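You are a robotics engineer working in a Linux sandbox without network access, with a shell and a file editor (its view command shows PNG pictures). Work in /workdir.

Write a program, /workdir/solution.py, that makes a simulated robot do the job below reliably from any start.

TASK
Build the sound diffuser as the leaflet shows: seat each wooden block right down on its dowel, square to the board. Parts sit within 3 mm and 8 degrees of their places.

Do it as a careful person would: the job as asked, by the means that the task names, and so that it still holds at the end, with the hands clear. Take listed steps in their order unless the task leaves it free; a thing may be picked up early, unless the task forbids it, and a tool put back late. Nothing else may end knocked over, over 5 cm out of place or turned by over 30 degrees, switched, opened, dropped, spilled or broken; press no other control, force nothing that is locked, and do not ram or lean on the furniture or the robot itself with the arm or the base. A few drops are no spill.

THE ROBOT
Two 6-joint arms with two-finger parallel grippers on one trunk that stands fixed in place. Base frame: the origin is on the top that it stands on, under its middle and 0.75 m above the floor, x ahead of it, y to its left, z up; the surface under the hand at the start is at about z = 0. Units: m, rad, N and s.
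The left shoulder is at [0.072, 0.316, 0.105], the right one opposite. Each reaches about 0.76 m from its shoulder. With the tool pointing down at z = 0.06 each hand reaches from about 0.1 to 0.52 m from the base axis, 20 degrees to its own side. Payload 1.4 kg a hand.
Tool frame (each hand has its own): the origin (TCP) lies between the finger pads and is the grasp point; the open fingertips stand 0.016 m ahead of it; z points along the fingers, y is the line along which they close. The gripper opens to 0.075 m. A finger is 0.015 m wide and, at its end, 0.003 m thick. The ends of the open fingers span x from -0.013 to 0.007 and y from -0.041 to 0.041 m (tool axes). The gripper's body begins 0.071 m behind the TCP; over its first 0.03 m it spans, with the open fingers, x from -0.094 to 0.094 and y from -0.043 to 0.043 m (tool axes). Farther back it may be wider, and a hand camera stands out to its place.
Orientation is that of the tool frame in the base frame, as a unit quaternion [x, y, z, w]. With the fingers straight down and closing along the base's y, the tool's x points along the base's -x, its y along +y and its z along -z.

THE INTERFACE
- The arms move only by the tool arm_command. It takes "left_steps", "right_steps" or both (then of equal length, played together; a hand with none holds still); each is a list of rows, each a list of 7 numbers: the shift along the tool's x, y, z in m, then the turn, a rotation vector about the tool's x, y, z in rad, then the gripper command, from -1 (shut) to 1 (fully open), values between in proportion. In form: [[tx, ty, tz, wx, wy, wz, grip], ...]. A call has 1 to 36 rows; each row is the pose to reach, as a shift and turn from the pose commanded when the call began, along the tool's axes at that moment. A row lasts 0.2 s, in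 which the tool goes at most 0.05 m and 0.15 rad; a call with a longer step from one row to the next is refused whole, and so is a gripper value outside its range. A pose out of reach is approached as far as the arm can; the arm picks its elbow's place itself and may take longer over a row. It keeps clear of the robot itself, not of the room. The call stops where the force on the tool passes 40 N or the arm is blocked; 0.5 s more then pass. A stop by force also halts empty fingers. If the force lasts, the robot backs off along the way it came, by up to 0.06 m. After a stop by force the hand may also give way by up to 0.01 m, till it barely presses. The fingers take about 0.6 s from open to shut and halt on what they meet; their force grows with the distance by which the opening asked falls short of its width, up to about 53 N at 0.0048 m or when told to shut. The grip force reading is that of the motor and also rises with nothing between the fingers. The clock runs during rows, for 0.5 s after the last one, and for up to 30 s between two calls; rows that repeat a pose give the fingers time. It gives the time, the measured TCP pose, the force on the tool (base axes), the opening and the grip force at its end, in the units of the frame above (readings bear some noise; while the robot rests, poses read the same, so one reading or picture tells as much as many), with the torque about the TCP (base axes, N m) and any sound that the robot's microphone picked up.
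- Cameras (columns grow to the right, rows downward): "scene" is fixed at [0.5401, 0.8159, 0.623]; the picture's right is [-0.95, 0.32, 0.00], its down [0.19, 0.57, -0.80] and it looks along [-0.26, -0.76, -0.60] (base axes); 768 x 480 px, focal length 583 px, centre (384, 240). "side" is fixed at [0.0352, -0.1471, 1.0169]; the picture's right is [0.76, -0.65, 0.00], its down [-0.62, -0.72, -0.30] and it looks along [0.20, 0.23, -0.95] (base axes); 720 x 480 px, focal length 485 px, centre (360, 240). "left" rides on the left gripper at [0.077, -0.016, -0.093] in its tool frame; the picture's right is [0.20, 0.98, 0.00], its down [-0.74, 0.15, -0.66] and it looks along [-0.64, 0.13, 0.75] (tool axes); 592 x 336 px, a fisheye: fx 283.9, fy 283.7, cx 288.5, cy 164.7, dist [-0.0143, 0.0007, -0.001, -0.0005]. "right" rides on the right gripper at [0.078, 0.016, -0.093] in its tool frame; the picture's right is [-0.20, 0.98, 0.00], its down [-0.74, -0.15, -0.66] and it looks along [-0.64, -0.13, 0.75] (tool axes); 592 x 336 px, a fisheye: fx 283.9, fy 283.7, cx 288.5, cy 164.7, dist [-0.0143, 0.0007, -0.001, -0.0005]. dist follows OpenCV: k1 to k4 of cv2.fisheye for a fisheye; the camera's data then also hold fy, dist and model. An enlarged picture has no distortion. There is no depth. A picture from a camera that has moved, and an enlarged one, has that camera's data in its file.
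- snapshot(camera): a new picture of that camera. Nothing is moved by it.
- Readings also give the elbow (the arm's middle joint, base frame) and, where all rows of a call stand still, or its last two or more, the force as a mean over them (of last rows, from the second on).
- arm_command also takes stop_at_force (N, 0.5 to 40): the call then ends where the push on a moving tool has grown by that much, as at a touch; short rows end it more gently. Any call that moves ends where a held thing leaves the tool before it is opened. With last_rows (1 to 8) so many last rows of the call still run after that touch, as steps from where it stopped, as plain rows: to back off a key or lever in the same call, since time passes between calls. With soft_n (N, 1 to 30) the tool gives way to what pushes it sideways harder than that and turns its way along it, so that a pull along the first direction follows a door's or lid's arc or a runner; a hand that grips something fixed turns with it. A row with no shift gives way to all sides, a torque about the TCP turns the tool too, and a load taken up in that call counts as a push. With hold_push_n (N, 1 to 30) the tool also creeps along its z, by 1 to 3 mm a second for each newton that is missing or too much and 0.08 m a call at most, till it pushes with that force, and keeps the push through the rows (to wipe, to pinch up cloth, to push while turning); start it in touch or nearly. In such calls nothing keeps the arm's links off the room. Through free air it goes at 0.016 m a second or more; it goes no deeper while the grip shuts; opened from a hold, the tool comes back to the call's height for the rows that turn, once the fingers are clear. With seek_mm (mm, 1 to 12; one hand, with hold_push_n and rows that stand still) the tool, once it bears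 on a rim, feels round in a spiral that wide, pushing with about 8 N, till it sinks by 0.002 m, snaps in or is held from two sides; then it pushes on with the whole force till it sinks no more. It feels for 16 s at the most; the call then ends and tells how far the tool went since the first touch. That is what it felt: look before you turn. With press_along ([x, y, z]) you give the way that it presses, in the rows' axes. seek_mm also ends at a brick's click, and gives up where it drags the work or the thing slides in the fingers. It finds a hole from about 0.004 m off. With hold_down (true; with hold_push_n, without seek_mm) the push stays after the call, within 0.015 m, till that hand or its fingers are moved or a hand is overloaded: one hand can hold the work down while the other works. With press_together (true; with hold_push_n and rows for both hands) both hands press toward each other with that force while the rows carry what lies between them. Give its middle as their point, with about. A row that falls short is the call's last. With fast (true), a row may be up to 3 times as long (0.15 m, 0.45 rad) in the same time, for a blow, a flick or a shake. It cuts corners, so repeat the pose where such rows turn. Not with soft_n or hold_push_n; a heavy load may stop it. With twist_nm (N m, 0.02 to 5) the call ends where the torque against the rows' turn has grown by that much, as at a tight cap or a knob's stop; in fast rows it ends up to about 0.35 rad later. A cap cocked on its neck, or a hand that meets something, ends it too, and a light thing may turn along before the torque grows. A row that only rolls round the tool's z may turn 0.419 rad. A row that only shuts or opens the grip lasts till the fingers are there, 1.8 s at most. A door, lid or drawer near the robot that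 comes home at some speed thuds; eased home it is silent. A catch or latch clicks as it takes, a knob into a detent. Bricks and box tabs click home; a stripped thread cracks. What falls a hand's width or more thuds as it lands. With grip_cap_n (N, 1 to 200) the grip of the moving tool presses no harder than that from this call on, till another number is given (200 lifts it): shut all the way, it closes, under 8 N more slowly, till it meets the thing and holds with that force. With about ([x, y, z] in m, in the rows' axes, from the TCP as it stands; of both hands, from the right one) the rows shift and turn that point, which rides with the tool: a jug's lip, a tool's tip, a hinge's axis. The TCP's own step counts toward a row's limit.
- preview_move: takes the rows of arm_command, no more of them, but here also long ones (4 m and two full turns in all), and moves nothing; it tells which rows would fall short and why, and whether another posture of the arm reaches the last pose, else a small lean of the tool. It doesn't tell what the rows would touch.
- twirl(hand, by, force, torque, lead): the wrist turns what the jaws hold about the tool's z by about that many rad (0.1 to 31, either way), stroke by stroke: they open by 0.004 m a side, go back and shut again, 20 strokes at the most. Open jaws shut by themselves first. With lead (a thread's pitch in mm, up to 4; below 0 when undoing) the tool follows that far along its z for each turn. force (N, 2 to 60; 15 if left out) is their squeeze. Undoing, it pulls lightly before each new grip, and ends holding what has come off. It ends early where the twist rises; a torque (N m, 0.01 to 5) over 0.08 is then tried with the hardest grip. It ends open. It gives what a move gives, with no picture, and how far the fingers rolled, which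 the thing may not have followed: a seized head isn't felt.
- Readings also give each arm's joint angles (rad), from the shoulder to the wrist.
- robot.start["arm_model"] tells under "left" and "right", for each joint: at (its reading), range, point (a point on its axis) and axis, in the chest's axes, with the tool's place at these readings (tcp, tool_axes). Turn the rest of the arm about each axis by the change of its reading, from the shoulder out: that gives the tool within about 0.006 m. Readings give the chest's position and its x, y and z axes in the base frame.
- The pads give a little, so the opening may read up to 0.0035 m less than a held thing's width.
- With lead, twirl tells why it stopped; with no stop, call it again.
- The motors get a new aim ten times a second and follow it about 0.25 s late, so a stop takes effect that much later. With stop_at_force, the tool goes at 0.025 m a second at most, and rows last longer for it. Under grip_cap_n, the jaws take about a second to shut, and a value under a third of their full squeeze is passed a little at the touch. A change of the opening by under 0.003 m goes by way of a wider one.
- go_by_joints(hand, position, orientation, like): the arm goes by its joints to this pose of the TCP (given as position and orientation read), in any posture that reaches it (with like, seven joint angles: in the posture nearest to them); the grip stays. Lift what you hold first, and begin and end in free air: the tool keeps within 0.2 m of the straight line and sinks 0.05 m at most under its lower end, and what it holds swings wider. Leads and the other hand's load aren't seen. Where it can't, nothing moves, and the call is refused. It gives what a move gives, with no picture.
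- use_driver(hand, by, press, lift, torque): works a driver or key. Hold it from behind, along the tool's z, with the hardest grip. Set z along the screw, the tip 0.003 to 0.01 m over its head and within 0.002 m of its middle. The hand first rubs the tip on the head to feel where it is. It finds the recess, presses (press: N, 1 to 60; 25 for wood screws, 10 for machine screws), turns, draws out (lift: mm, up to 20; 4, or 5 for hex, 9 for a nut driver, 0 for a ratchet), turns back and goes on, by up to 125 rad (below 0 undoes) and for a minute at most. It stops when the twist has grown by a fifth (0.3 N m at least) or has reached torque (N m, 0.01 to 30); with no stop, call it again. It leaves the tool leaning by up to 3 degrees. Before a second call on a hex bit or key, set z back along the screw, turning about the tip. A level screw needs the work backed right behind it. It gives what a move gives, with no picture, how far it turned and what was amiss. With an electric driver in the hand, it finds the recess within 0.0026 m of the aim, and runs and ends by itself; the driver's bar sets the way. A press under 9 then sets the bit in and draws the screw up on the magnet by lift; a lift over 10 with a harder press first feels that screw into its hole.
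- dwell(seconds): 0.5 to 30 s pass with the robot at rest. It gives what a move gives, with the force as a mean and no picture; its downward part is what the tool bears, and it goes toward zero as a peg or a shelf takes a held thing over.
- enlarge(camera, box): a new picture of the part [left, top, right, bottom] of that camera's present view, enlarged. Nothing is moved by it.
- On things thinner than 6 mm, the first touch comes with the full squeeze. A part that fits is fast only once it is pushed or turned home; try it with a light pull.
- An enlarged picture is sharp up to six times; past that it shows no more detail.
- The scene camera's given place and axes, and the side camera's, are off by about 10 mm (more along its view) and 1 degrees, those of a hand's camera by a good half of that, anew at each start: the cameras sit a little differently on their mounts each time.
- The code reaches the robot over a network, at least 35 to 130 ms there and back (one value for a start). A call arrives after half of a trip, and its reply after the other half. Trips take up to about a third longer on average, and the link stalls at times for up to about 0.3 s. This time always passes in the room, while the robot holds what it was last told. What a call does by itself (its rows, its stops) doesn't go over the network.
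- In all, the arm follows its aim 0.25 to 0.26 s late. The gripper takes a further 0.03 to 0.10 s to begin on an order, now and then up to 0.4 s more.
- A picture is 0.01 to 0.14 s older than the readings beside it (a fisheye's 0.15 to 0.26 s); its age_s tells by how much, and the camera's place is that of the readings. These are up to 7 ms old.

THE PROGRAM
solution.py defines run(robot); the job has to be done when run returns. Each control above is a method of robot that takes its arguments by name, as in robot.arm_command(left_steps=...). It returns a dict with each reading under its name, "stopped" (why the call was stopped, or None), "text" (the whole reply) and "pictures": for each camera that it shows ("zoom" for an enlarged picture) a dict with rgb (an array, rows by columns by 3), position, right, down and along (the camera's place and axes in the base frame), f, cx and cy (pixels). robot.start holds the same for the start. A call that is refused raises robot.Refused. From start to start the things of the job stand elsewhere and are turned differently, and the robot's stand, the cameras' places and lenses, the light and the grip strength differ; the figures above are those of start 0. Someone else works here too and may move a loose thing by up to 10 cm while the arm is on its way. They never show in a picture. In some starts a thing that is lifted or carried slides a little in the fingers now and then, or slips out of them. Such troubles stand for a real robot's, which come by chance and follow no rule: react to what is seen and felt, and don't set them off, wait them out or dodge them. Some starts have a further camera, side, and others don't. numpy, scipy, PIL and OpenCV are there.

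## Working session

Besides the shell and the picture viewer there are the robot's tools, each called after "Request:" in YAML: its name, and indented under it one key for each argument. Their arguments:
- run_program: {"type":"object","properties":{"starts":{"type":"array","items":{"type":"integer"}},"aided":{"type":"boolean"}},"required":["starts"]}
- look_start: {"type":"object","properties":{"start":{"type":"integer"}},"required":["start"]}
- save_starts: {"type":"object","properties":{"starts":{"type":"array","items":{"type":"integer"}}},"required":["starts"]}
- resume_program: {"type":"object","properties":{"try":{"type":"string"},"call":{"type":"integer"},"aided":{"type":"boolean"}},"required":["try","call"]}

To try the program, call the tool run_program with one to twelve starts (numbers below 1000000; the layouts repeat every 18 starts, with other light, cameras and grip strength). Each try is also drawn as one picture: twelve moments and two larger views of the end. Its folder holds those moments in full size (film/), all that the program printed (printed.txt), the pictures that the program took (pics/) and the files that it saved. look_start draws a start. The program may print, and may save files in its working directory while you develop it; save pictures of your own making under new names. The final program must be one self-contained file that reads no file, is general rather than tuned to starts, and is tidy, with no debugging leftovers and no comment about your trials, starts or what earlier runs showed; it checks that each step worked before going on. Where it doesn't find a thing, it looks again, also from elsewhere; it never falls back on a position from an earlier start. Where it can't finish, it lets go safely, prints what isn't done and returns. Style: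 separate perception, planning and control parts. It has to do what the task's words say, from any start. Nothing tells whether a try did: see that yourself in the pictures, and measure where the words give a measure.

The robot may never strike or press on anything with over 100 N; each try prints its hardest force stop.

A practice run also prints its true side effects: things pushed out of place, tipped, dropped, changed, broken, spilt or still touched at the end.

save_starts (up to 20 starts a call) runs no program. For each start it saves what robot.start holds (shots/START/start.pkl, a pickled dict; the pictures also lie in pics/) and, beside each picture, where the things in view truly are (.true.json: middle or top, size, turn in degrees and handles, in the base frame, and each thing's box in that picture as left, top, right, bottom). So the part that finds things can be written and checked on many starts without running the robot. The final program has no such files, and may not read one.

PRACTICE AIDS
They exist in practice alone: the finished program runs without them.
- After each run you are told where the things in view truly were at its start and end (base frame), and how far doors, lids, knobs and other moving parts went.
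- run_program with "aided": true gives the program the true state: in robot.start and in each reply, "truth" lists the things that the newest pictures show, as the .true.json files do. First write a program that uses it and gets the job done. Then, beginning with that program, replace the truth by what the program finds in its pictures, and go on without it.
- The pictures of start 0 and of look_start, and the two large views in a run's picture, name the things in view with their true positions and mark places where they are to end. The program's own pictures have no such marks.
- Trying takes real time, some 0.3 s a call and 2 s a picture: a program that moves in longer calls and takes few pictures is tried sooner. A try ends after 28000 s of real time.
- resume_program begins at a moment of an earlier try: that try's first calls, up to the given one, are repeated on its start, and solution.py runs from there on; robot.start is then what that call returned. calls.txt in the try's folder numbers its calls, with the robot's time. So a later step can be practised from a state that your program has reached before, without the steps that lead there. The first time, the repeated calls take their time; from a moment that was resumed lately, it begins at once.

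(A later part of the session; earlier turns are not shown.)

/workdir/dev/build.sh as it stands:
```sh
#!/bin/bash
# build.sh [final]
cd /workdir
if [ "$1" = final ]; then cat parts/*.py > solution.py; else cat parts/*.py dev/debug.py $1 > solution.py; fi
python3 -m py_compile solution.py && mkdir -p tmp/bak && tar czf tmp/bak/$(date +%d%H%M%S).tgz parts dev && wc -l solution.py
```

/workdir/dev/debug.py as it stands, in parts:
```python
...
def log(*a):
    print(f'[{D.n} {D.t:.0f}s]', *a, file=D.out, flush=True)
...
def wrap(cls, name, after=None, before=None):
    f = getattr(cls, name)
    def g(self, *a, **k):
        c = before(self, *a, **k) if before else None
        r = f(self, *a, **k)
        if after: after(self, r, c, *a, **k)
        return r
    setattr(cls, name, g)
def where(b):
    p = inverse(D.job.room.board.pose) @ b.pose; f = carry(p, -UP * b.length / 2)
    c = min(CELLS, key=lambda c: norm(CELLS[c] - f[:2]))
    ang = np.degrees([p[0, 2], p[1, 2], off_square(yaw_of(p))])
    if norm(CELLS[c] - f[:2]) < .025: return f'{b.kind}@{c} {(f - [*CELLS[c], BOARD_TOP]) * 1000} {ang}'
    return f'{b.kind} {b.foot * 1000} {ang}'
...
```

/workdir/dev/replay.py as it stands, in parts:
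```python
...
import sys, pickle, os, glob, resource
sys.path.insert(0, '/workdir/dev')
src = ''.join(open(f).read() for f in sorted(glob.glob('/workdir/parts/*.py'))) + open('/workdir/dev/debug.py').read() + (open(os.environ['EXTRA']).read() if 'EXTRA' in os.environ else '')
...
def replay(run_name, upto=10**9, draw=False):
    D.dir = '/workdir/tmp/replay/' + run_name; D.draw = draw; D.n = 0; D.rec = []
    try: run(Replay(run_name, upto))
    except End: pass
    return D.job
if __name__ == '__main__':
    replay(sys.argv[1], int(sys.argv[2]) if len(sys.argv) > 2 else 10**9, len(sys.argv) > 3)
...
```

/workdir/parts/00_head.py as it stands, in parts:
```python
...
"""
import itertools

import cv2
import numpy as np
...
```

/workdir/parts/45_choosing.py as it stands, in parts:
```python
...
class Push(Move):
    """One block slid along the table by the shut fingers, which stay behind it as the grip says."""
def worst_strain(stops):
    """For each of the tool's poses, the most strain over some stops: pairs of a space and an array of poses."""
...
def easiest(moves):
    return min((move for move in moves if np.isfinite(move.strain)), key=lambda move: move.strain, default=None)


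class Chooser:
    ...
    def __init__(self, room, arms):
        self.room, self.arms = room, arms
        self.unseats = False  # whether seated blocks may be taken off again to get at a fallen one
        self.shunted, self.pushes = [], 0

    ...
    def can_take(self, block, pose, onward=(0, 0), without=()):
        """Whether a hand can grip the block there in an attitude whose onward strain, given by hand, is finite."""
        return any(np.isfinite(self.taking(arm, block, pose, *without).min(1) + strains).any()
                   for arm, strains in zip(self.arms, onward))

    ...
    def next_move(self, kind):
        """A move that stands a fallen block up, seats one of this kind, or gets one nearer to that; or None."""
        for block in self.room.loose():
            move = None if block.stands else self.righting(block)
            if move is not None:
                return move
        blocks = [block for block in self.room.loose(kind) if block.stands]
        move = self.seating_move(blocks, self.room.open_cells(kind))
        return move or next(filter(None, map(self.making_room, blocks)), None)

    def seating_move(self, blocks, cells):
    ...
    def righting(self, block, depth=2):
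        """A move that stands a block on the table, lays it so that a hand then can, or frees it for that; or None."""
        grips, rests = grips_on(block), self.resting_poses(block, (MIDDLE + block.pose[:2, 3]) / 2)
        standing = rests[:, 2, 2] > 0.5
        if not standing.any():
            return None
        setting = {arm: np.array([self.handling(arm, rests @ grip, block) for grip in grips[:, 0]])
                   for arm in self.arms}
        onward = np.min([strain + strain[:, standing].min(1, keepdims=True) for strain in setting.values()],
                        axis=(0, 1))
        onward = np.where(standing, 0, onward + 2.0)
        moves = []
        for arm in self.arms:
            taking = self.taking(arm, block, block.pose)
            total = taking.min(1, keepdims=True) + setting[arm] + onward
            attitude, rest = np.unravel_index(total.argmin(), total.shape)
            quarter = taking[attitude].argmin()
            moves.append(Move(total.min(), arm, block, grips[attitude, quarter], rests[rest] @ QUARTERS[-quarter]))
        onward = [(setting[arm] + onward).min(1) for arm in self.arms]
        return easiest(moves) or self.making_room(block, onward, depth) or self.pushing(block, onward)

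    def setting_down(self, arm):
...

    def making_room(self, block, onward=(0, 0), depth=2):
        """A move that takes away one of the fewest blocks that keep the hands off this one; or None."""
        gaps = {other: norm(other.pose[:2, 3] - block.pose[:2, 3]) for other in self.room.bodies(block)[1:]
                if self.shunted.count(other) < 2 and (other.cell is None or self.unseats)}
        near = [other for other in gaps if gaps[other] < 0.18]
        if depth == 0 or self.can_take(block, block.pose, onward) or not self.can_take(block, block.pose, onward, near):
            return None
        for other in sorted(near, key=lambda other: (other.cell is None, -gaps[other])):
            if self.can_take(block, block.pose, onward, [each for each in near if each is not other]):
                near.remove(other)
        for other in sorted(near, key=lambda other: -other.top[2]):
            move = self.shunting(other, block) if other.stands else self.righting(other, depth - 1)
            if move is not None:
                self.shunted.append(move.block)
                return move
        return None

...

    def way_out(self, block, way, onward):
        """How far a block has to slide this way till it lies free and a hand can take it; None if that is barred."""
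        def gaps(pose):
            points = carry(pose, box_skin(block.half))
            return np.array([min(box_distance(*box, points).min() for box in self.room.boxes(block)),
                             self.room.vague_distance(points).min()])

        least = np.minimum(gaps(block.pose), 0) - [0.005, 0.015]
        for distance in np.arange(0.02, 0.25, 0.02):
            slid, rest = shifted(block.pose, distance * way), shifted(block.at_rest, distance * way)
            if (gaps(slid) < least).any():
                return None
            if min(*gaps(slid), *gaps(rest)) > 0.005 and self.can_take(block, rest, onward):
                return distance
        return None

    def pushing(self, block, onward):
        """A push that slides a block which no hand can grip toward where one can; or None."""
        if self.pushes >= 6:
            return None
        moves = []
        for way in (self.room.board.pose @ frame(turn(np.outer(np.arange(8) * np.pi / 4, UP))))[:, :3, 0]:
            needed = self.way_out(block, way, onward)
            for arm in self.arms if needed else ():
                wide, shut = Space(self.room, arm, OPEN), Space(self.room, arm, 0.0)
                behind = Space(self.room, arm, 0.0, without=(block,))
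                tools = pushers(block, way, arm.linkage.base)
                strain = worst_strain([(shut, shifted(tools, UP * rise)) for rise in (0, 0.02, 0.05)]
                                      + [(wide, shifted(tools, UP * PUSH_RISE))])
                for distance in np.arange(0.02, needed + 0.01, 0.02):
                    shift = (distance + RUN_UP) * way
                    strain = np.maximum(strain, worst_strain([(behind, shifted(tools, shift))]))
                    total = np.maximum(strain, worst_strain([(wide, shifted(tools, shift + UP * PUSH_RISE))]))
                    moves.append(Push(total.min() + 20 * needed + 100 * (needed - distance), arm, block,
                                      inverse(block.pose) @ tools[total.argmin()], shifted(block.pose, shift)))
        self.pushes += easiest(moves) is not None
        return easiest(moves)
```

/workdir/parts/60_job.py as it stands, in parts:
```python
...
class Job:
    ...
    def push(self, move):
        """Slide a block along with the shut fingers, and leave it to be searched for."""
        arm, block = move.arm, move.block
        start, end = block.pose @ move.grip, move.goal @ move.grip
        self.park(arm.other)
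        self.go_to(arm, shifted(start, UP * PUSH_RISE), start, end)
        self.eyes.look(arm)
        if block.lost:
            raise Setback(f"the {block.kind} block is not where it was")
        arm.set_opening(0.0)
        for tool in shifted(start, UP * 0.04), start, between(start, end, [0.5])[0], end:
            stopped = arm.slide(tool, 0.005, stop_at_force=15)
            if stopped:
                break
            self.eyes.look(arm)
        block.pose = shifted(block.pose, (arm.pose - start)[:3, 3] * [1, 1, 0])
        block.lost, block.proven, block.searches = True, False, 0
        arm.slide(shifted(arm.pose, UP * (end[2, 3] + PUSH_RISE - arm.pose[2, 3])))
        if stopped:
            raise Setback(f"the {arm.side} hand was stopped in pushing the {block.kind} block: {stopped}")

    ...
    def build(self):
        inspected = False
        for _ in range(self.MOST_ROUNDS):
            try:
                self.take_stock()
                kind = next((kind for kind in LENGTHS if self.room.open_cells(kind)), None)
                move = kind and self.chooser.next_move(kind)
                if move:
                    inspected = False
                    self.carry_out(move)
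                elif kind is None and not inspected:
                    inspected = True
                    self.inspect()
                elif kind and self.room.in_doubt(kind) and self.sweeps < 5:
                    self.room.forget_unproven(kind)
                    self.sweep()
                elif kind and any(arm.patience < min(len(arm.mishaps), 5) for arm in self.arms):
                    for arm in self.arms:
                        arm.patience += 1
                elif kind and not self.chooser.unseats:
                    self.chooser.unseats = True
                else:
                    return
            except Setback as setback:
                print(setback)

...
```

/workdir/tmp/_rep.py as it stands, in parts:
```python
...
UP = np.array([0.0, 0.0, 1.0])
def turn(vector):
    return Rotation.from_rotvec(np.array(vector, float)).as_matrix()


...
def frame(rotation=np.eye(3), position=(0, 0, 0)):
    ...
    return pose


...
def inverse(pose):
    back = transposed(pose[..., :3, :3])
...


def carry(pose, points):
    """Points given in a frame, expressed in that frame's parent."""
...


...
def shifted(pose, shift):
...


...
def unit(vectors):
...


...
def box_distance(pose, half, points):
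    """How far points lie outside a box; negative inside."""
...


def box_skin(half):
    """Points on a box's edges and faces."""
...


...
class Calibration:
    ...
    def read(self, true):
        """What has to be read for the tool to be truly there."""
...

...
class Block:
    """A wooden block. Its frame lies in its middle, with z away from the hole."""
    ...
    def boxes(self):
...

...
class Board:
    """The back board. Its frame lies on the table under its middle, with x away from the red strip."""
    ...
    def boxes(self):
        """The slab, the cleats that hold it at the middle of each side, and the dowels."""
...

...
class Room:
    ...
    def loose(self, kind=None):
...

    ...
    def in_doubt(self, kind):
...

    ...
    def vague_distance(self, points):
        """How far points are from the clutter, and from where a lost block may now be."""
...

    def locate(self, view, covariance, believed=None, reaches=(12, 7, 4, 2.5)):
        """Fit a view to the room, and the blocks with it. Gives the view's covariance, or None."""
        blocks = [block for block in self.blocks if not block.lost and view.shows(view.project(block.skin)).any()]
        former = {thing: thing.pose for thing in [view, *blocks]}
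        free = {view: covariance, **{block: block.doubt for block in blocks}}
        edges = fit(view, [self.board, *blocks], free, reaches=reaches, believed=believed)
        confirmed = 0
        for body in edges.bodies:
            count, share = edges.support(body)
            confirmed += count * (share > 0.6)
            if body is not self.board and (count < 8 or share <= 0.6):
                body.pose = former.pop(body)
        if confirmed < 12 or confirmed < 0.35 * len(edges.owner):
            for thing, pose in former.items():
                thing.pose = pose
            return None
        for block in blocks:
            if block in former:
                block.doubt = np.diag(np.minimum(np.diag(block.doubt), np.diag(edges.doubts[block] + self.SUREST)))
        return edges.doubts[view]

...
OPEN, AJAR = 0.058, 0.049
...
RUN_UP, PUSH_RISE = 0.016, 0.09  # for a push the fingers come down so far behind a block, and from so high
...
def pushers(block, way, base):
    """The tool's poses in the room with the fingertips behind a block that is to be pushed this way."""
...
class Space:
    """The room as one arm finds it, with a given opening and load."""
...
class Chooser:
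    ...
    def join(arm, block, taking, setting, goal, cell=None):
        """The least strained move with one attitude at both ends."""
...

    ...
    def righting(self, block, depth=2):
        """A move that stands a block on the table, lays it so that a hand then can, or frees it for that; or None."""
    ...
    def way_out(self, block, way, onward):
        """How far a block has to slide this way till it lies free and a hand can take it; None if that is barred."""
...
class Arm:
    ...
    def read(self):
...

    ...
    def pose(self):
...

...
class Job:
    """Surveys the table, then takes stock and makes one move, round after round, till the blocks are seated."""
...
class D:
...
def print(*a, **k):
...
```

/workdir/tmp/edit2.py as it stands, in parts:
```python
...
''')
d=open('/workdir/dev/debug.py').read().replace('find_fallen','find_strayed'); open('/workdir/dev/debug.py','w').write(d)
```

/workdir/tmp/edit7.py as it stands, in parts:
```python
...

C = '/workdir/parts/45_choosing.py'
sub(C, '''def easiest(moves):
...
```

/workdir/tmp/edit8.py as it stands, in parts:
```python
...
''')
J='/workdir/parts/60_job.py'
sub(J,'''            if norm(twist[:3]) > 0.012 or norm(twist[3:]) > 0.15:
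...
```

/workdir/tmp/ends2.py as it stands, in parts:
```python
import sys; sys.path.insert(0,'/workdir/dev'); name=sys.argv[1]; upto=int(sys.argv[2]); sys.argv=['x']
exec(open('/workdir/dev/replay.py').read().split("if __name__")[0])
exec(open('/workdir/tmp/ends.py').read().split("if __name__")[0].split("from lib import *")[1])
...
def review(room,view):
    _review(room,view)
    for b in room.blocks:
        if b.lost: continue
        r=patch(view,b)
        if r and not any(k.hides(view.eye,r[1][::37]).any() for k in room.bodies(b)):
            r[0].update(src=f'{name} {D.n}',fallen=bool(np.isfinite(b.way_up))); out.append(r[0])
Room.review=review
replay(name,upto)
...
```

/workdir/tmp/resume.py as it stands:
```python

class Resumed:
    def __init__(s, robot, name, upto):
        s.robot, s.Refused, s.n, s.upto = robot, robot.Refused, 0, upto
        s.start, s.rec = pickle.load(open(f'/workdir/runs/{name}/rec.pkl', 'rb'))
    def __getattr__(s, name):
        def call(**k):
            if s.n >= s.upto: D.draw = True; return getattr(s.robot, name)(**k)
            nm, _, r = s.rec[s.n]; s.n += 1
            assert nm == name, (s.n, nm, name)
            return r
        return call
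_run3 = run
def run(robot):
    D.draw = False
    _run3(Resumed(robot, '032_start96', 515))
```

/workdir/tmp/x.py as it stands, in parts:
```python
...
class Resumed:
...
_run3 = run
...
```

```bash
cd /workdir && cat > tmp/dump.py <<'EOF'
import sys; sys.path.insert(0,'/workdir/dev'); name=sys.argv[1]; upto=int(sys.argv[2]); sys.argv=['x']
exec(open('/workdir/dev/replay.py').read().split("if __name__")[0])
job=replay(name,upto); room=job.room
pickle.dump(dict(start=D.start,board=room.board.pose,blocks=[(b.kind,b.pose,b.cell) for b in room.blocks],free=room.clutter.free,field=room.clutter.field,causes=[a.calibration.causes for a in job.arms]),open(f'/workdir/tmp/room_{name}.pkl','wb'))
sys.stdout.write(f'{name} {D.n}\n')
EOF
cat > tmp/room.py <<'EOF'
import sys; sys.path.insert(0,'/workdir/dev')
from lib import *
class R: pass
def load(name):
    global job,room,ch
    d=pickle.load(open(f'/workdir/tmp/room_{name}.pkl','rb'))
    r=R(); r.start=d['start']; job=Job(r); room=job.room; ch=job.chooser
    room.board=Board(d['board']); room.clutter.free=d['free']; room.clutter.field=d['field']
    for k,p,c in d['blocks']:
        b=Block(k,p); b.cell=c; room.blocks.append(b)
    for a,c in zip(job.arms,d['causes']): a.calibration.causes=c
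def show():
    h=(room.clutter.field<=0).sum(2); P=room.clutter.places[:,:,0]; yb=room.board.pose[1,3]
    ix=[i for i in range(P.shape[0]) if .455<P[i,0,0]<.575][::-1]; iy=[j for j in range(P.shape[1]) if yb-.3<P[0,j,1]<yb+.3][::-1]
    print('y from',P[0,iy[0],1],'board',room.board.pose[:2,3])
    for i in ix: print('%.2f'%P[i,0,0],''.join('%x'%min(h[i,j],15) if h[i,j] else '.' for j in iy))
if __name__=='__main__':
  for name in sys.argv[1:]:
    load(name); show()
    for fb in [b for b in room.loose() if not b.stands]:
        print(fb.pose[:3,3],fb.pose[:3,2])
        def gaps(pose):
            points = carry(pose, box_skin(fb.half))
            return np.array([min(box_distance(*box, points).min() for box in room.boxes(fb)), room.vague_distance(points).min()])
        for s in (1,-1): print(s,' '.join('%d/%d'%tuple(gaps(shifted(fb.pose,np.array([0,s*d,0])))*1000) for d in np.arange(0,.25,.02)))
        print([ch.way_out(fb,w,(0,0)) for w in (room.board.pose @ frame(turn(np.outer(np.arange(8) * np.pi / 4, UP))))[:, :3, 0]])
        t=time.time(); m=ch.righting(fb); print(type(m),time.time()-t)
        if m: print(m.arm.side,m.strain,(fb.pose@m.grip)[:3,2:].T,(m.goal-fb.pose)[:3,3]*1000)
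EOF
export OMP_NUM_THREADS=1; (EXTRA=tmp/late.py python3 tmp/dump.py 034_start62 651 | tail -1) & (EXTRA=tmp/late.py python3 tmp/dump.py 034_start63 458 | tail -1); wait; python3 tmp/room.py 034_start62 034_start63
```

```text
034_start63 458
034_start62 651
y from 0.43000000000000094 board [0.371 0.138]
0.57 .........258cefffffffffffffffffffffffffffffffffffffffb......
0.56 ..........37aefffffffffffffffffffffffffffffffffffffff8......
0.55 ..........158cfffffffffffffffffffffffffffffffffffffff8......
0.54 ...........37adffffffffffffffffffffffffffffffff....f........
0.53 ............................................................
0.52 ............................................................
0.51 ............................................................
0.50 ............................................................
0.49 ............................................................
0.48 ............................................................
0.47 ............................................................
0.46 ............................................................
[0.507 0.03  0.02 ] [-0.262  0.965 -0.   ]
1 4/-10 -8/-10 -10/-10 -10/-10 -10/-10 -10/-10 -7/-10 -2/-10 1/-10 6/-10 10/-10 15/-10 27/-10
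-1 4/-10 -8/-1 -13/8 -17/-1 -15/0 -9/9 -10/15 -11/20 2/25 20/26 40/12 59/-11 78/-15
[None, None, None, None, None, None, None, None]
<class 'NoneType'> 2.097456932067871
y from 0.43000000000000094 board [0.373 0.132]
0.57 ..................148befffffffffffffffffffffffffffffffffffff
0.56 34.................369cfffffffffffffffffffffffffffffffffffff
0.55 ...................157acff222fffffffffffffffffffffffff888fff
0.54 ....................369cf7222fffffffffffffffffffffffff888fff
0.53 ....................147ad............fffffffffffffffff888fff
0.52 .....................................fffffffffffffffffffffff
0.51 ............................................................
0.50 ............................................................
0.49 ............................................................
0.48 ............................................................
0.47 ............................................................
0.46 ............................................................
```

```bash
cd /workdir && cat >> dev/debug.py <<'EOF'
def after_pushing(ch, r, c, b, onward):
    if r is None:
        room = ch.room; log('NO PUSH', where(b))
        pickle.dump(dict(start=D.start, board=room.board.pose, blocks=[(b.kind, b.pose, b.cell) for b in room.blocks], free=room.clutter.free, field=room.clutter.field, causes=[a.calibration.causes for a in ch.arms]), open(f'{D.dir}/nopush.pkl', 'wb'))
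wrap(Chooser, 'pushing', after_pushing)
EOF
export OMP_NUM_THREADS=1; (EXTRA=tmp/late.py python3 tmp/dump.py 034_start62 728 | tail -1) & (EXTRA=tmp/late.py python3 tmp/dump.py 034_start63 459 | tail -1); wait
for s in 62 63; do cp tmp/replay/034_start$s/nopush.pkl tmp/room_n$s.pkl; done; python3 tmp/room.py n62 n63 | grep -v "^0\.[45]"
```

```text
034_start63 459
034_start62 728
y from 0.43000000000000094 board [0.371 0.138]
[0.507 0.029 0.02 ] [-0.271  0.963 -0.   ]
1 4/19 -7/18 -10/13 -10/7 -10/-1 -10/-10 -7/-10 -2/-10 1/-10 6/-10 11/-10 16/-10 27/-10
-1 4/19 4/11 7/8 26/-1 46/0 65/8 84/15 100/20 118/26 137/26 156/12 175/-10 194/-15
[None, None, None, None, None, None, np.float64(0.18), None]
<class 'NoneType'> 2.9147350788116455
y from 0.43000000000000094 board [0.373 0.132]
[0.499 0.126 0.026] [-0.024  1.     0.009]
1 0/12 0/4 0/0 0/-1 1/-2 1/-3 2/-4 2/9 -2/25 -18/41 -17/58 -17/49 -17/38
-1 0/12 0/2 0/-17 0/-17 0/-17 0/-17 0/-17 4/-17 3/-17 3/-17 3/-17 2/-17 8/-17
[None, None, None, None, None, None, None, None]
<class 'NoneType'> 1.9573476314544678
```

```bash
cd /workdir && cat > tmp/edit9.py <<'EOF'
def sub(path, old, new):
    s = open(path).read(); assert s.count(old) == 1, (path, old, s.count(old)); open(path, 'w').write(s.replace(old, new))
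sub('/workdir/parts/00_head.py','import itertools\n','import itertools\nfrom functools import partial\n')
C='/workdir/parts/45_choosing.py'
sub(C,'''        return move or next(filter(None, map(self.making_room, blocks)), None)
''','''        for block in blocks:
            move = move or self.making_room(block, partial(self.can_take, block, block.pose, (0, 0)))
        return move
''')
sub(C,'''        return easiest(moves) or self.making_room(block, onward, depth) or self.pushing(block, onward)
''','''        return (easiest(moves) or self.making_room(block, partial(self.can_take, block, block.pose, onward), depth)
                or self.pushing(block, onward) or self.making_room(block, partial(self.pushing, block, onward), depth))
''')
sub(C,'''    def making_room(self, block, onward=(0, 0), depth=2):
        """A move that takes away one of the fewest blocks that keep the hands off this one; or None."""
''','''    def making_room(self, block, possible, depth=2):
        """A move that takes away one of the fewest blocks without which a hand gets at this one; or None.

        `possible` tells whether it does, given the blocks to do without.
        """
''')
sub(C,'''        near = [other for other in gaps if gaps[other] < 0.18]
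        if depth == 0 or self.can_take(block, block.pose, onward) or not self.can_take(block, block.pose, onward, near):
''','''        near = [other for other in gaps if gaps[other] < 0.3]
        if depth == 0 or possible([]) or not possible(near):
''')
sub(C,'''            if self.can_take(block, block.pose, onward, [each for each in near if each is not other]):''','''            if possible([each for each in near if each is not other]):''')
sub(C,'''    def way_out(self, block, way, onward):''','''    def way_out(self, block, way, onward, without):''')
sub(C,'''for box in self.room.boxes(block)),
                             self.room''','''for box in self.room.boxes(block, *without)),
                             self.room''')
sub(C,'[0.005, 0.015]','[0.005, 0.022]')
sub(C,'self.can_take(block, rest, onward):','self.can_take(block, rest, onward, without):')
s=open(C).read(); a=s.index('    def pushing(self')
s=s[:a]+'''    def pushing(self, block, onward, without=()):
        """A push that slides a block which no hand can grip toward where one can; or None."""
        if self.pushes_left == 0:
            return None
        moves = []
        for way in carry(frame(self.room.board.pose[:3, :3]), turn(np.outer(np.arange(8) * np.pi / 4, UP))[:, 0]):
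            needed = self.way_out(block, way, onward, without)
            for arm in self.arms if needed else ():
                wide, shut = (Space(self.room, arm, opening, without=without) for opening in (OPEN, 0.0))
                behind = Space(self.room, arm, 0.0, without=(block, *without))
                tools = pushers(block, way, arm.linkage.base)
                strain = worst_strain([(shut, shifted(tools, UP * rise)) for rise in (0, 0.02, 0.05)]
                                      + [(wide, shifted(tools, UP * PUSH_RISE))])
                tools, strain = tools[np.isfinite(strain)], strain[np.isfinite(strain)]
                for distance in np.arange(0.02, needed + 0.01, 0.02) if len(tools) else ():
                    shift = (distance + RUN_UP) * way
                    strain = np.maximum(strain, worst_strain([(behind, shifted(tools, shift))]))
                    total = np.maximum(strain, worst_strain([(wide, shifted(tools, shift + UP * PUSH_RISE))]))
                    moves.append(Push(total.min() + 20 * needed + 100 * (needed - distance), arm, block,
                                      inverse(block.pose) @ tools[total.argmin()], shifted(block.pose, shift)))
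        return easiest(moves)
'''
s=s.replace("self.shunted, self.pushes = [], 0","self.shunted, self.pushes_left = [], 8")
open(C,'w').write(s)
J='/workdir/parts/60_job.py'
sub(J,'''        start, end = block.pose @ move.grip, move.goal @ move.grip
''','''        start, end = block.pose @ move.grip, move.goal @ move.grip
        self.chooser.pushes_left -= 1
''')
sub(J,"self.room.in_doubt(kind) and self.sweeps < 5:","self.room.in_doubt(kind) and self.sweeps < (7 if self.chooser.unseats else 3):")
sub('/workdir/dev/debug.py',"def after_pushing(ch, r, c, b, onward):\n    if r is None:","def after_pushing(ch, r, c, b, onward, without=None):\n    if r is None and without is None:")
EOF
python3 tmp/edit9.py; cat > tmp/sim.py <<'EOF'
__name__='x'; exec(open('/workdir/tmp/room.py').read())
for name in sys.argv[1:]:
    load(name)
    for k in range(14):
        fb=[b for b in room.loose() if not b.stands][0]
        t=time.time(); m=ch.righting(fb)
        if m is None:
            print(name,'none','%.0fs'%(time.time()-t))
            if ch.unseats: break
            ch.unseats=True; continue
        print(name,type(m).__name__,m.arm.side,m.block.kind,m.block.cell,m.block.pose[:2,3],'->',m.goal[:2,3],'%.1f %.0fs'%(m.strain,time.time()-t),flush=True)
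        if m.block is fb and not isinstance(m,Push): break
        if isinstance(m,Push):
            s=(m.goal-fb.pose)[:3,3]; fb.pose=shifted(fb.pose,s-RUN_UP*unit(s))
            if min(box_distance(*bx,fb.skin).min() for bx in room.boxes(fb))>.005: fb.pose=fb.at_rest
        else: m.block.pose,m.block.cell=m.goal,None
EOF
export OMP_NUM_THREADS=1; python3 tmp/sim.py 034_start62 n63 > tmp/o1 & python3 tmp/sim.py n62; wait; cat tmp/o1
```

```text
n62 none 3s
n62 Move left longest (0, 2) [0.433 0.118] -> [ 0.28 -0.05] 0.0 7s
n62 Push left longest None [0.507 0.029] -> [ 0.508 -0.027] 2.0 2s
n62 Move left longest None [ 0.508 -0.011] -> [ 0.32 -0.13] 5.8 2sTraceback (most recent call last):
  File "/workdir/tmp/sim.py", line 5, in <module>
    fb=[b for b in room.loose() if not b.stands][0]
       ~~~~~~~~~~~~~~~~~~~~~~~~~~~~~~~~~~~~~~~~~^^^
IndexError: list index out of range
```

```bash
cd /workdir && export OMP_NUM_THREADS=1; python3 tmp/sim.py n63; for y in .084 -.02; do (python3 tmp/lean2.py $y 2>&1 | grep "^[-0]\|Error" > tmp/l2_$y.txt) & done; wait; cat tmp/l2_.084.txt tmp/l2_-.02.txt | cut -c1-90
```

```text
n63 Move left longest None [0.506 0.345] -> [ 0.22 -0.03] 0.5 4s
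n63 Move left longest None [0.51  0.408] -> [0.18 0.07] 0.1 4s
n63 Push left long None [0.499 0.126] -> [0.498 0.382] 5.9 2s
n63 Move left long None [0.498 0.366] -> [0.36 0.35] 3.2 1s
0.084 longest -0.09  push l [0.0, -0.08] 13.5 take r 4s
0.084 longest -0.05  push l [0.0, -0.16] 9.9 take r 4s
0.084 longest 0  push l [0.0, -0.16] 13.6 take r 4s
0.084 longest 0.05  push l [-0.0, 0.16] 5.2 take l 4s
0.084 longest 0.09  push l [-0.0, 0.08] 3.5 take l 4s
0.084 long -0.09  push r [0.0, -0.1] 9.2 take r 4s
0.084 long -0.05  push l [0.0, -0.14] 9.3 take r 4s
0.084 long 0  push l [0.0, -0.2] 10.9 take r 5s
0.084 long 0.05  push l [-0.0, 0.14] 4.6 take l 4s
0.084 long 0.09  push l [-0.0, 0.06] 2.9 take l 5s
-0.02 longest -0.09  push r [0.0, -0.12] 4.8 take r 4s
-0.02 longest -0.05  push r [0.0, -0.16] 10.3 take r 4s
-0.02 longest 0  push r [0.0, -0.22] 11.6 take r 4s
-0.02 longest 0.05  push r [-0.0, 0.12] 14.6 take l 4s
-0.02 longest 0.09  push l [-0.0, 0.08] 8.9 take l 4s
-0.02 long -0.09  push r [0.0, -0.12] 4.4 take r 4s
-0.02 long -0.05  push r [0.0, -0.16] 10.3 take r 4s
-0.02 long 0  push r [0.0, -0.2] 11.2 take r 4s
-0.02 long 0.05  push r [-0.0, 0.06] 13.2 push l [-0.0, 0.08] 4.3 take l 6s
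-0.02 long 0.09  push l [-0.0, 0.06] 3.7 take l 4s
```

```bash
cd /workdir && export OMP_NUM_THREADS=1; for s in 62 63; do (EXTRA=tmp/late.py python3 dev/replay.py 034_start$s 660 >/dev/null; grep "find_strayed\|DIVERGED\|PUSH\|TAKE" tmp/replay/034_start$s/log.txt | tail -12 | cut -c1-140 > tmp/o$s; grep "find_strayed\|TAKE" runs/034_start$s/log.txt | cut -c1-140 > tmp/p$s; grep "find_strayed\|TAKE" tmp/replay/034_start$s/log.txt | cut -c1-140 | sed 's/views [0-9]*s//' | diff - <(sed 's/views [0-9]*s//' tmp/p$s) | head -5 >> tmp/o$s) & done; wait; tail -n 9 tmp/o62 tmp/o63
```

```text
==> tmp/o62 <==
[651 1227s] find_strayed longest 6 views 12s (array([507.1,  29.6,  20. ]), [-0.26, 0.97, -0.0], 'rests', True, [-0.0, np.float64(0.62), np.
[651 1227s] NO PUSH longest [520.8 -21.   20. ] [-14.4  55.5  36. ]
[651 1227s] === TAKE right longest [489.8 -51.1   0. ] [ 0.   0.  44.3] tilt 26  to [220. -30.] strain 0.3 heading 0
[653 1250s] DIVERGED 653 snapshot arm_command
17c17
< [432 808s] find_strayed long 5  (array([ 411. , -153.5,   20. ]), [-0.13, 0.99, -0.0], 'rests', True, [np.float64(0.53), -0.0, np.fl
---
> [432 808s] find_strayed long 5  (array([ 411. , -153.5,   20. ]), [-0.13, 0.99, -0.0], 'rests', True, [np.float64(0.53), -0.0, np.f
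23c23

==> tmp/o63 <==
[259 463s] find_strayed long 6 views 11s (array([499.1, 125.6,  26.5]), [0.03, -1.0, -0.01], 'rests', np.False_, [-0.0, np.float64(0.55), np
[259 463s] NO PUSH long [497.9 165.5  27.1] [  1.5 -57.3  -0.3]
[259 463s] === TAKE left longest [505.5 345.4   0. ] [-0.   0.  12.5] tilt 26  to [220. -30.] strain 0.5 heading 0
[261 485s] DIVERGED 261 arm_command snapshot
10c10,22
< [259 463s] === TAKE left longest [505.5 345.4   0. ] [-0.   0.  12.5] tilt 26  to [220. -30.] strain 0.5 heading 0
---
> [259 463s] === TAKE left long [140.3  81.8   0. ] [ -0.   -0.  -32.9] tilt 18  to (1, 2) strain 0.0 heading 0
> [290 529s] === TAKE left long [213.2 203.6  -0. ] [-0.  -0.   2.9] tilt 18  to (2, 3) strain 0.1 heading 0
```

```bash
cd /workdir && python3 - <<'EOF'
s=open('tmp/resume.py').read()
import re
s=re.sub(r"_run3\(Resumed\(robot, .*\)\)", "_run3(Resumed(robot, *(('034_start62', 651) if robot.start['time'] > 1000 else ('034_start63', 259))))", s)
open('tmp/resume.py','w').write(s)
EOF
cat tmp/late.py tmp/resume.py > tmp/x.py; dev/build.sh tmp/x.py
```

```text
2620 solution.py
```

Request:
resume_program:
  try: "034_start62"
  call: 651
  aided: true

```text
start 62: the program ran to its end; ended at 1764 s after 281 calls; force stops 0; side effects: none; picture: runs/035_start62/film.png
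truly, at the start (base frame, m): short wooden block middle [0.191, -0.057, 0.015], turned 96.0 degrees; short wooden block middle [0.183, 0.283, 0.015], turned -58.0 degrees; short wooden block middle [0.258, 0.321, 0.015], turned -120.0 degrees; medium wooden block middle [0.422, -0.059, 0.028], turned -128.0 degrees; medium wooden block middle [0.3, 0.468, 0.028], turned -47.0 degrees; medium wooden block middle [0.466, -0.149, 0.028], turned -71.0 degrees; long wooden block middle [0.13, 0.065, 0.04], turned -103.0 degrees; long wooden block middle [0.415, 0.313, 0.04], turned -96.0 degrees; long wooden block middle [0.347, -0.125, 0.04], turned -15.0 degrees; long wooden block middle [0.348, 0.34, 0.04], turned -95.0 degrees; longest wooden block middle [0.474, 0.307, 0.053], turned -89.0 degrees; longest wooden block middle [0.461, 0.429, 0.053], turned -125.0 degrees; longest wooden block middle [0.497, -0.054, 0.053], turned 104.0 degrees; head grille middle [0.41, -0.335, 0.035], turned -90.0 degrees; body sleeve middle [0.45, -0.245, 0.032], turned -90.0 degrees; trim ring middle [0.31, -0.245, 0.005], turned -90.0 degrees
truly, at the end (base frame, m): short wooden block middle [0.349, 0.109, 0.033], turned -180.0 degrees; short wooden block middle [0.308, 0.192, 0.033], turned 179.0 degrees; short wooden block middle [0.391, 0.151, 0.033], turned 180.0 degrees; medium wooden block middle [0.432, 0.151, 0.046], turned -89.0 degrees; medium wooden block middle [0.349, 0.192, 0.046], turned -90.0 degrees; medium wooden block middle [0.308, 0.068, 0.046], turned -89.0 degrees; long wooden block middle [0.349, 0.068, 0.058], turned 0.0 degrees; long wooden block middle [0.391, 0.109, 0.058], turned -90.0 degrees; long wooden block middle [0.308, 0.151, 0.058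], turned -90.0 degrees; long wooden block middle [0.432, 0.192, 0.058], turned -180.0 degrees; longest wooden block middle [0.349, 0.151, 0.071], turned 180.0 degrees; longest wooden block middle [0.432, 0.109, 0.071], turned 179.0 degrees; longest wooden block middle [0.391, 0.068, 0.071], turned 90.0 degrees; microphone chassis on its stand middle [0.38, -0.47, 0.056], turned -90.0 degrees; transformer can middle [0.28, -0.335, 0.015], turned -90.0 degrees; head grille middle [0.41, -0.335, 0.035], turned -90.0 degrees
232 injected drop
372 injected drop
528 injected drop
630 injected drop
673 PUSH longest
714 PUSH longest
750 PUSH longest
932 All thirteen blocks are seated.
```

Request:
resume_program:
  try: "034_start63"
  call: 259
  aided: true

```text
start 63: the program ran to its end; ended at 1791 s after 696 calls; force stops 0; side effects: none; picture: runs/036_start63/film.png
truly, at the start (base frame, m): short wooden block middle [0.169, -0.141, 0.015], turned 166.0 degrees; short wooden block middle [0.345, 0.301, 0.015], turned -50.0 degrees; short wooden block middle [0.225, 0.324, 0.015], turned -74.0 degrees; medium wooden block middle [0.234, 0.032, 0.028], turned -99.0 degrees; medium wooden block middle [0.338, 0.375, 0.028], turned 19.0 degrees; medium wooden block middle [0.369, -0.122, 0.028], turned -59.0 degrees; long wooden block middle [0.138, 0.082, 0.04], turned -32.0 degrees; long wooden block middle [0.419, 0.316, 0.04], turned -86.0 degrees; long wooden block middle [0.255, -0.06, 0.04], turned 164.0 degrees; long wooden block middle [0.211, 0.202, 0.04], turned -87.0 degrees; longest wooden block middle [0.502, 0.342, 0.053], turned -168.0 degrees; longest wooden block middle [0.507, 0.405, 0.053], turned 87.0 degrees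; longest wooden block middle [0.443, -0.052, 0.053], turned -169.0 degrees; head grille middle [0.41, -0.335, 0.035], turned -90.0 degrees; body sleeve middle [0.45, -0.245, 0.032], turned -90.0 degrees; trim ring middle [0.31, -0.245, 0.005], turned -90.0 degrees
truly, at the end (base frame, m): short wooden block middle [0.391, 0.151, 0.033], turned -90.0 degrees; short wooden block middle [0.308, 0.192, 0.033], turned -90.0 degrees; short wooden block middle [0.349, 0.109, 0.033], turned -90.0 degrees; medium wooden block middle [0.432, 0.151, 0.046], turned -1.0 degrees; medium wooden block middle [0.349, 0.192, 0.046], turned -1.0 degrees; medium wooden block middle [0.308, 0.068, 0.046], turned -90.0 degrees; long wooden block middle [0.432, 0.192, 0.058], turned 90.0 degrees; long wooden block middle [0.349, 0.068, 0.058], turned -90.0 degrees; long wooden block middle [0.308, 0.151, 0.058], turned 179.0 degrees; long wooden block middle [0.391, 0.109, 0.058], turned -90.0 degrees; longest wooden block middle [0.432, 0.109, 0.071], turned 179.0 degrees; longest wooden block middle [0.391, 0.068, 0.071], turned -91.0 degrees; longest wooden block middle [0.349, 0.151, 0.071], turned 90.0 degrees; microphone chassis on its stand middle [0.38, -0.47, 0.056], turned -90.0 degrees; transformer can middle [0.28, -0.335, 0.015], turned -90.0 degrees; head grille middle [0.41, -0.335, 0.035], turned -90.0 degrees
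239 injected drop
305 PUSH long
450 injected drop
541 injected drop
757 injected drop
806 the longest block does not look the same from here
821 the longest block left the right hand
955 All thirteen blocks are seated.
```

```bash
cd /workdir && cat dev/build.sh && ls -la parts tmp/final* && wc -l parts/*
```

```text
#!/bin/bash
# build.sh [final]
cd /workdir
if [ "$1" = final ]; then cat parts/*.py > solution.py; else cat parts/*.py dev/debug.py $1 > solution.py; fi
python3 -m py_compile solution.py && mkdir -p tmp/bak && tar czf tmp/bak/$(date +%d%H%M%S).tgz parts dev && wc -l solution.py
-rw-r--r-- 1 agent agent 117105 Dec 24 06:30 tmp/final_v1.py

parts:
total 144
drwxr-xr-x  2 agent agent  4096 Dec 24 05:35 .
drwxr-xr-x 10 agent agent  4096 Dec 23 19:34 ..
-rw-r--r--  1 agent agent  1612 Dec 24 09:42 00_head.py
-rw-r--r--  1 agent agent  3999 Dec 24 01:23 10_geometry.py
-rw-r--r--  1 agent agent  8164 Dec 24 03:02 15_arm_model.py
-rw-r--r--  1 agent agent 17238 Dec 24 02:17 20_edges.py
-rw-r--r--  1 agent agent 23997 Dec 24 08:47 30_finding.py
-rw-r--r--  1 agent agent  9786 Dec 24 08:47 35_room.py
-rw-r--r--  1 agent agent  6942 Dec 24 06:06 37_eyes.py
-rw-r--r--  1 agent agent 10896 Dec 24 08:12 40_planning.py
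-rw-r--r--  1 agent agent 15320 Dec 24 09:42 45_choosing.py
-rw-r--r--  1 agent agent  7980 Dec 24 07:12 50_control.py
-rw-r--r--  1 agent agent 16960 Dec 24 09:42 60_job.py
    37 parts/00_head.py
   125 parts/10_geometry.py
   153 parts/15_arm_model.py
   348 parts/20_edges.py
   438 parts/30_finding.py
   192 parts/35_room.py
   136 parts/37_eyes.py
   192 parts/40_planning.py
   269 parts/45_choosing.py
   168 parts/50_control.py
   363 parts/60_job.py
  2421 total
```

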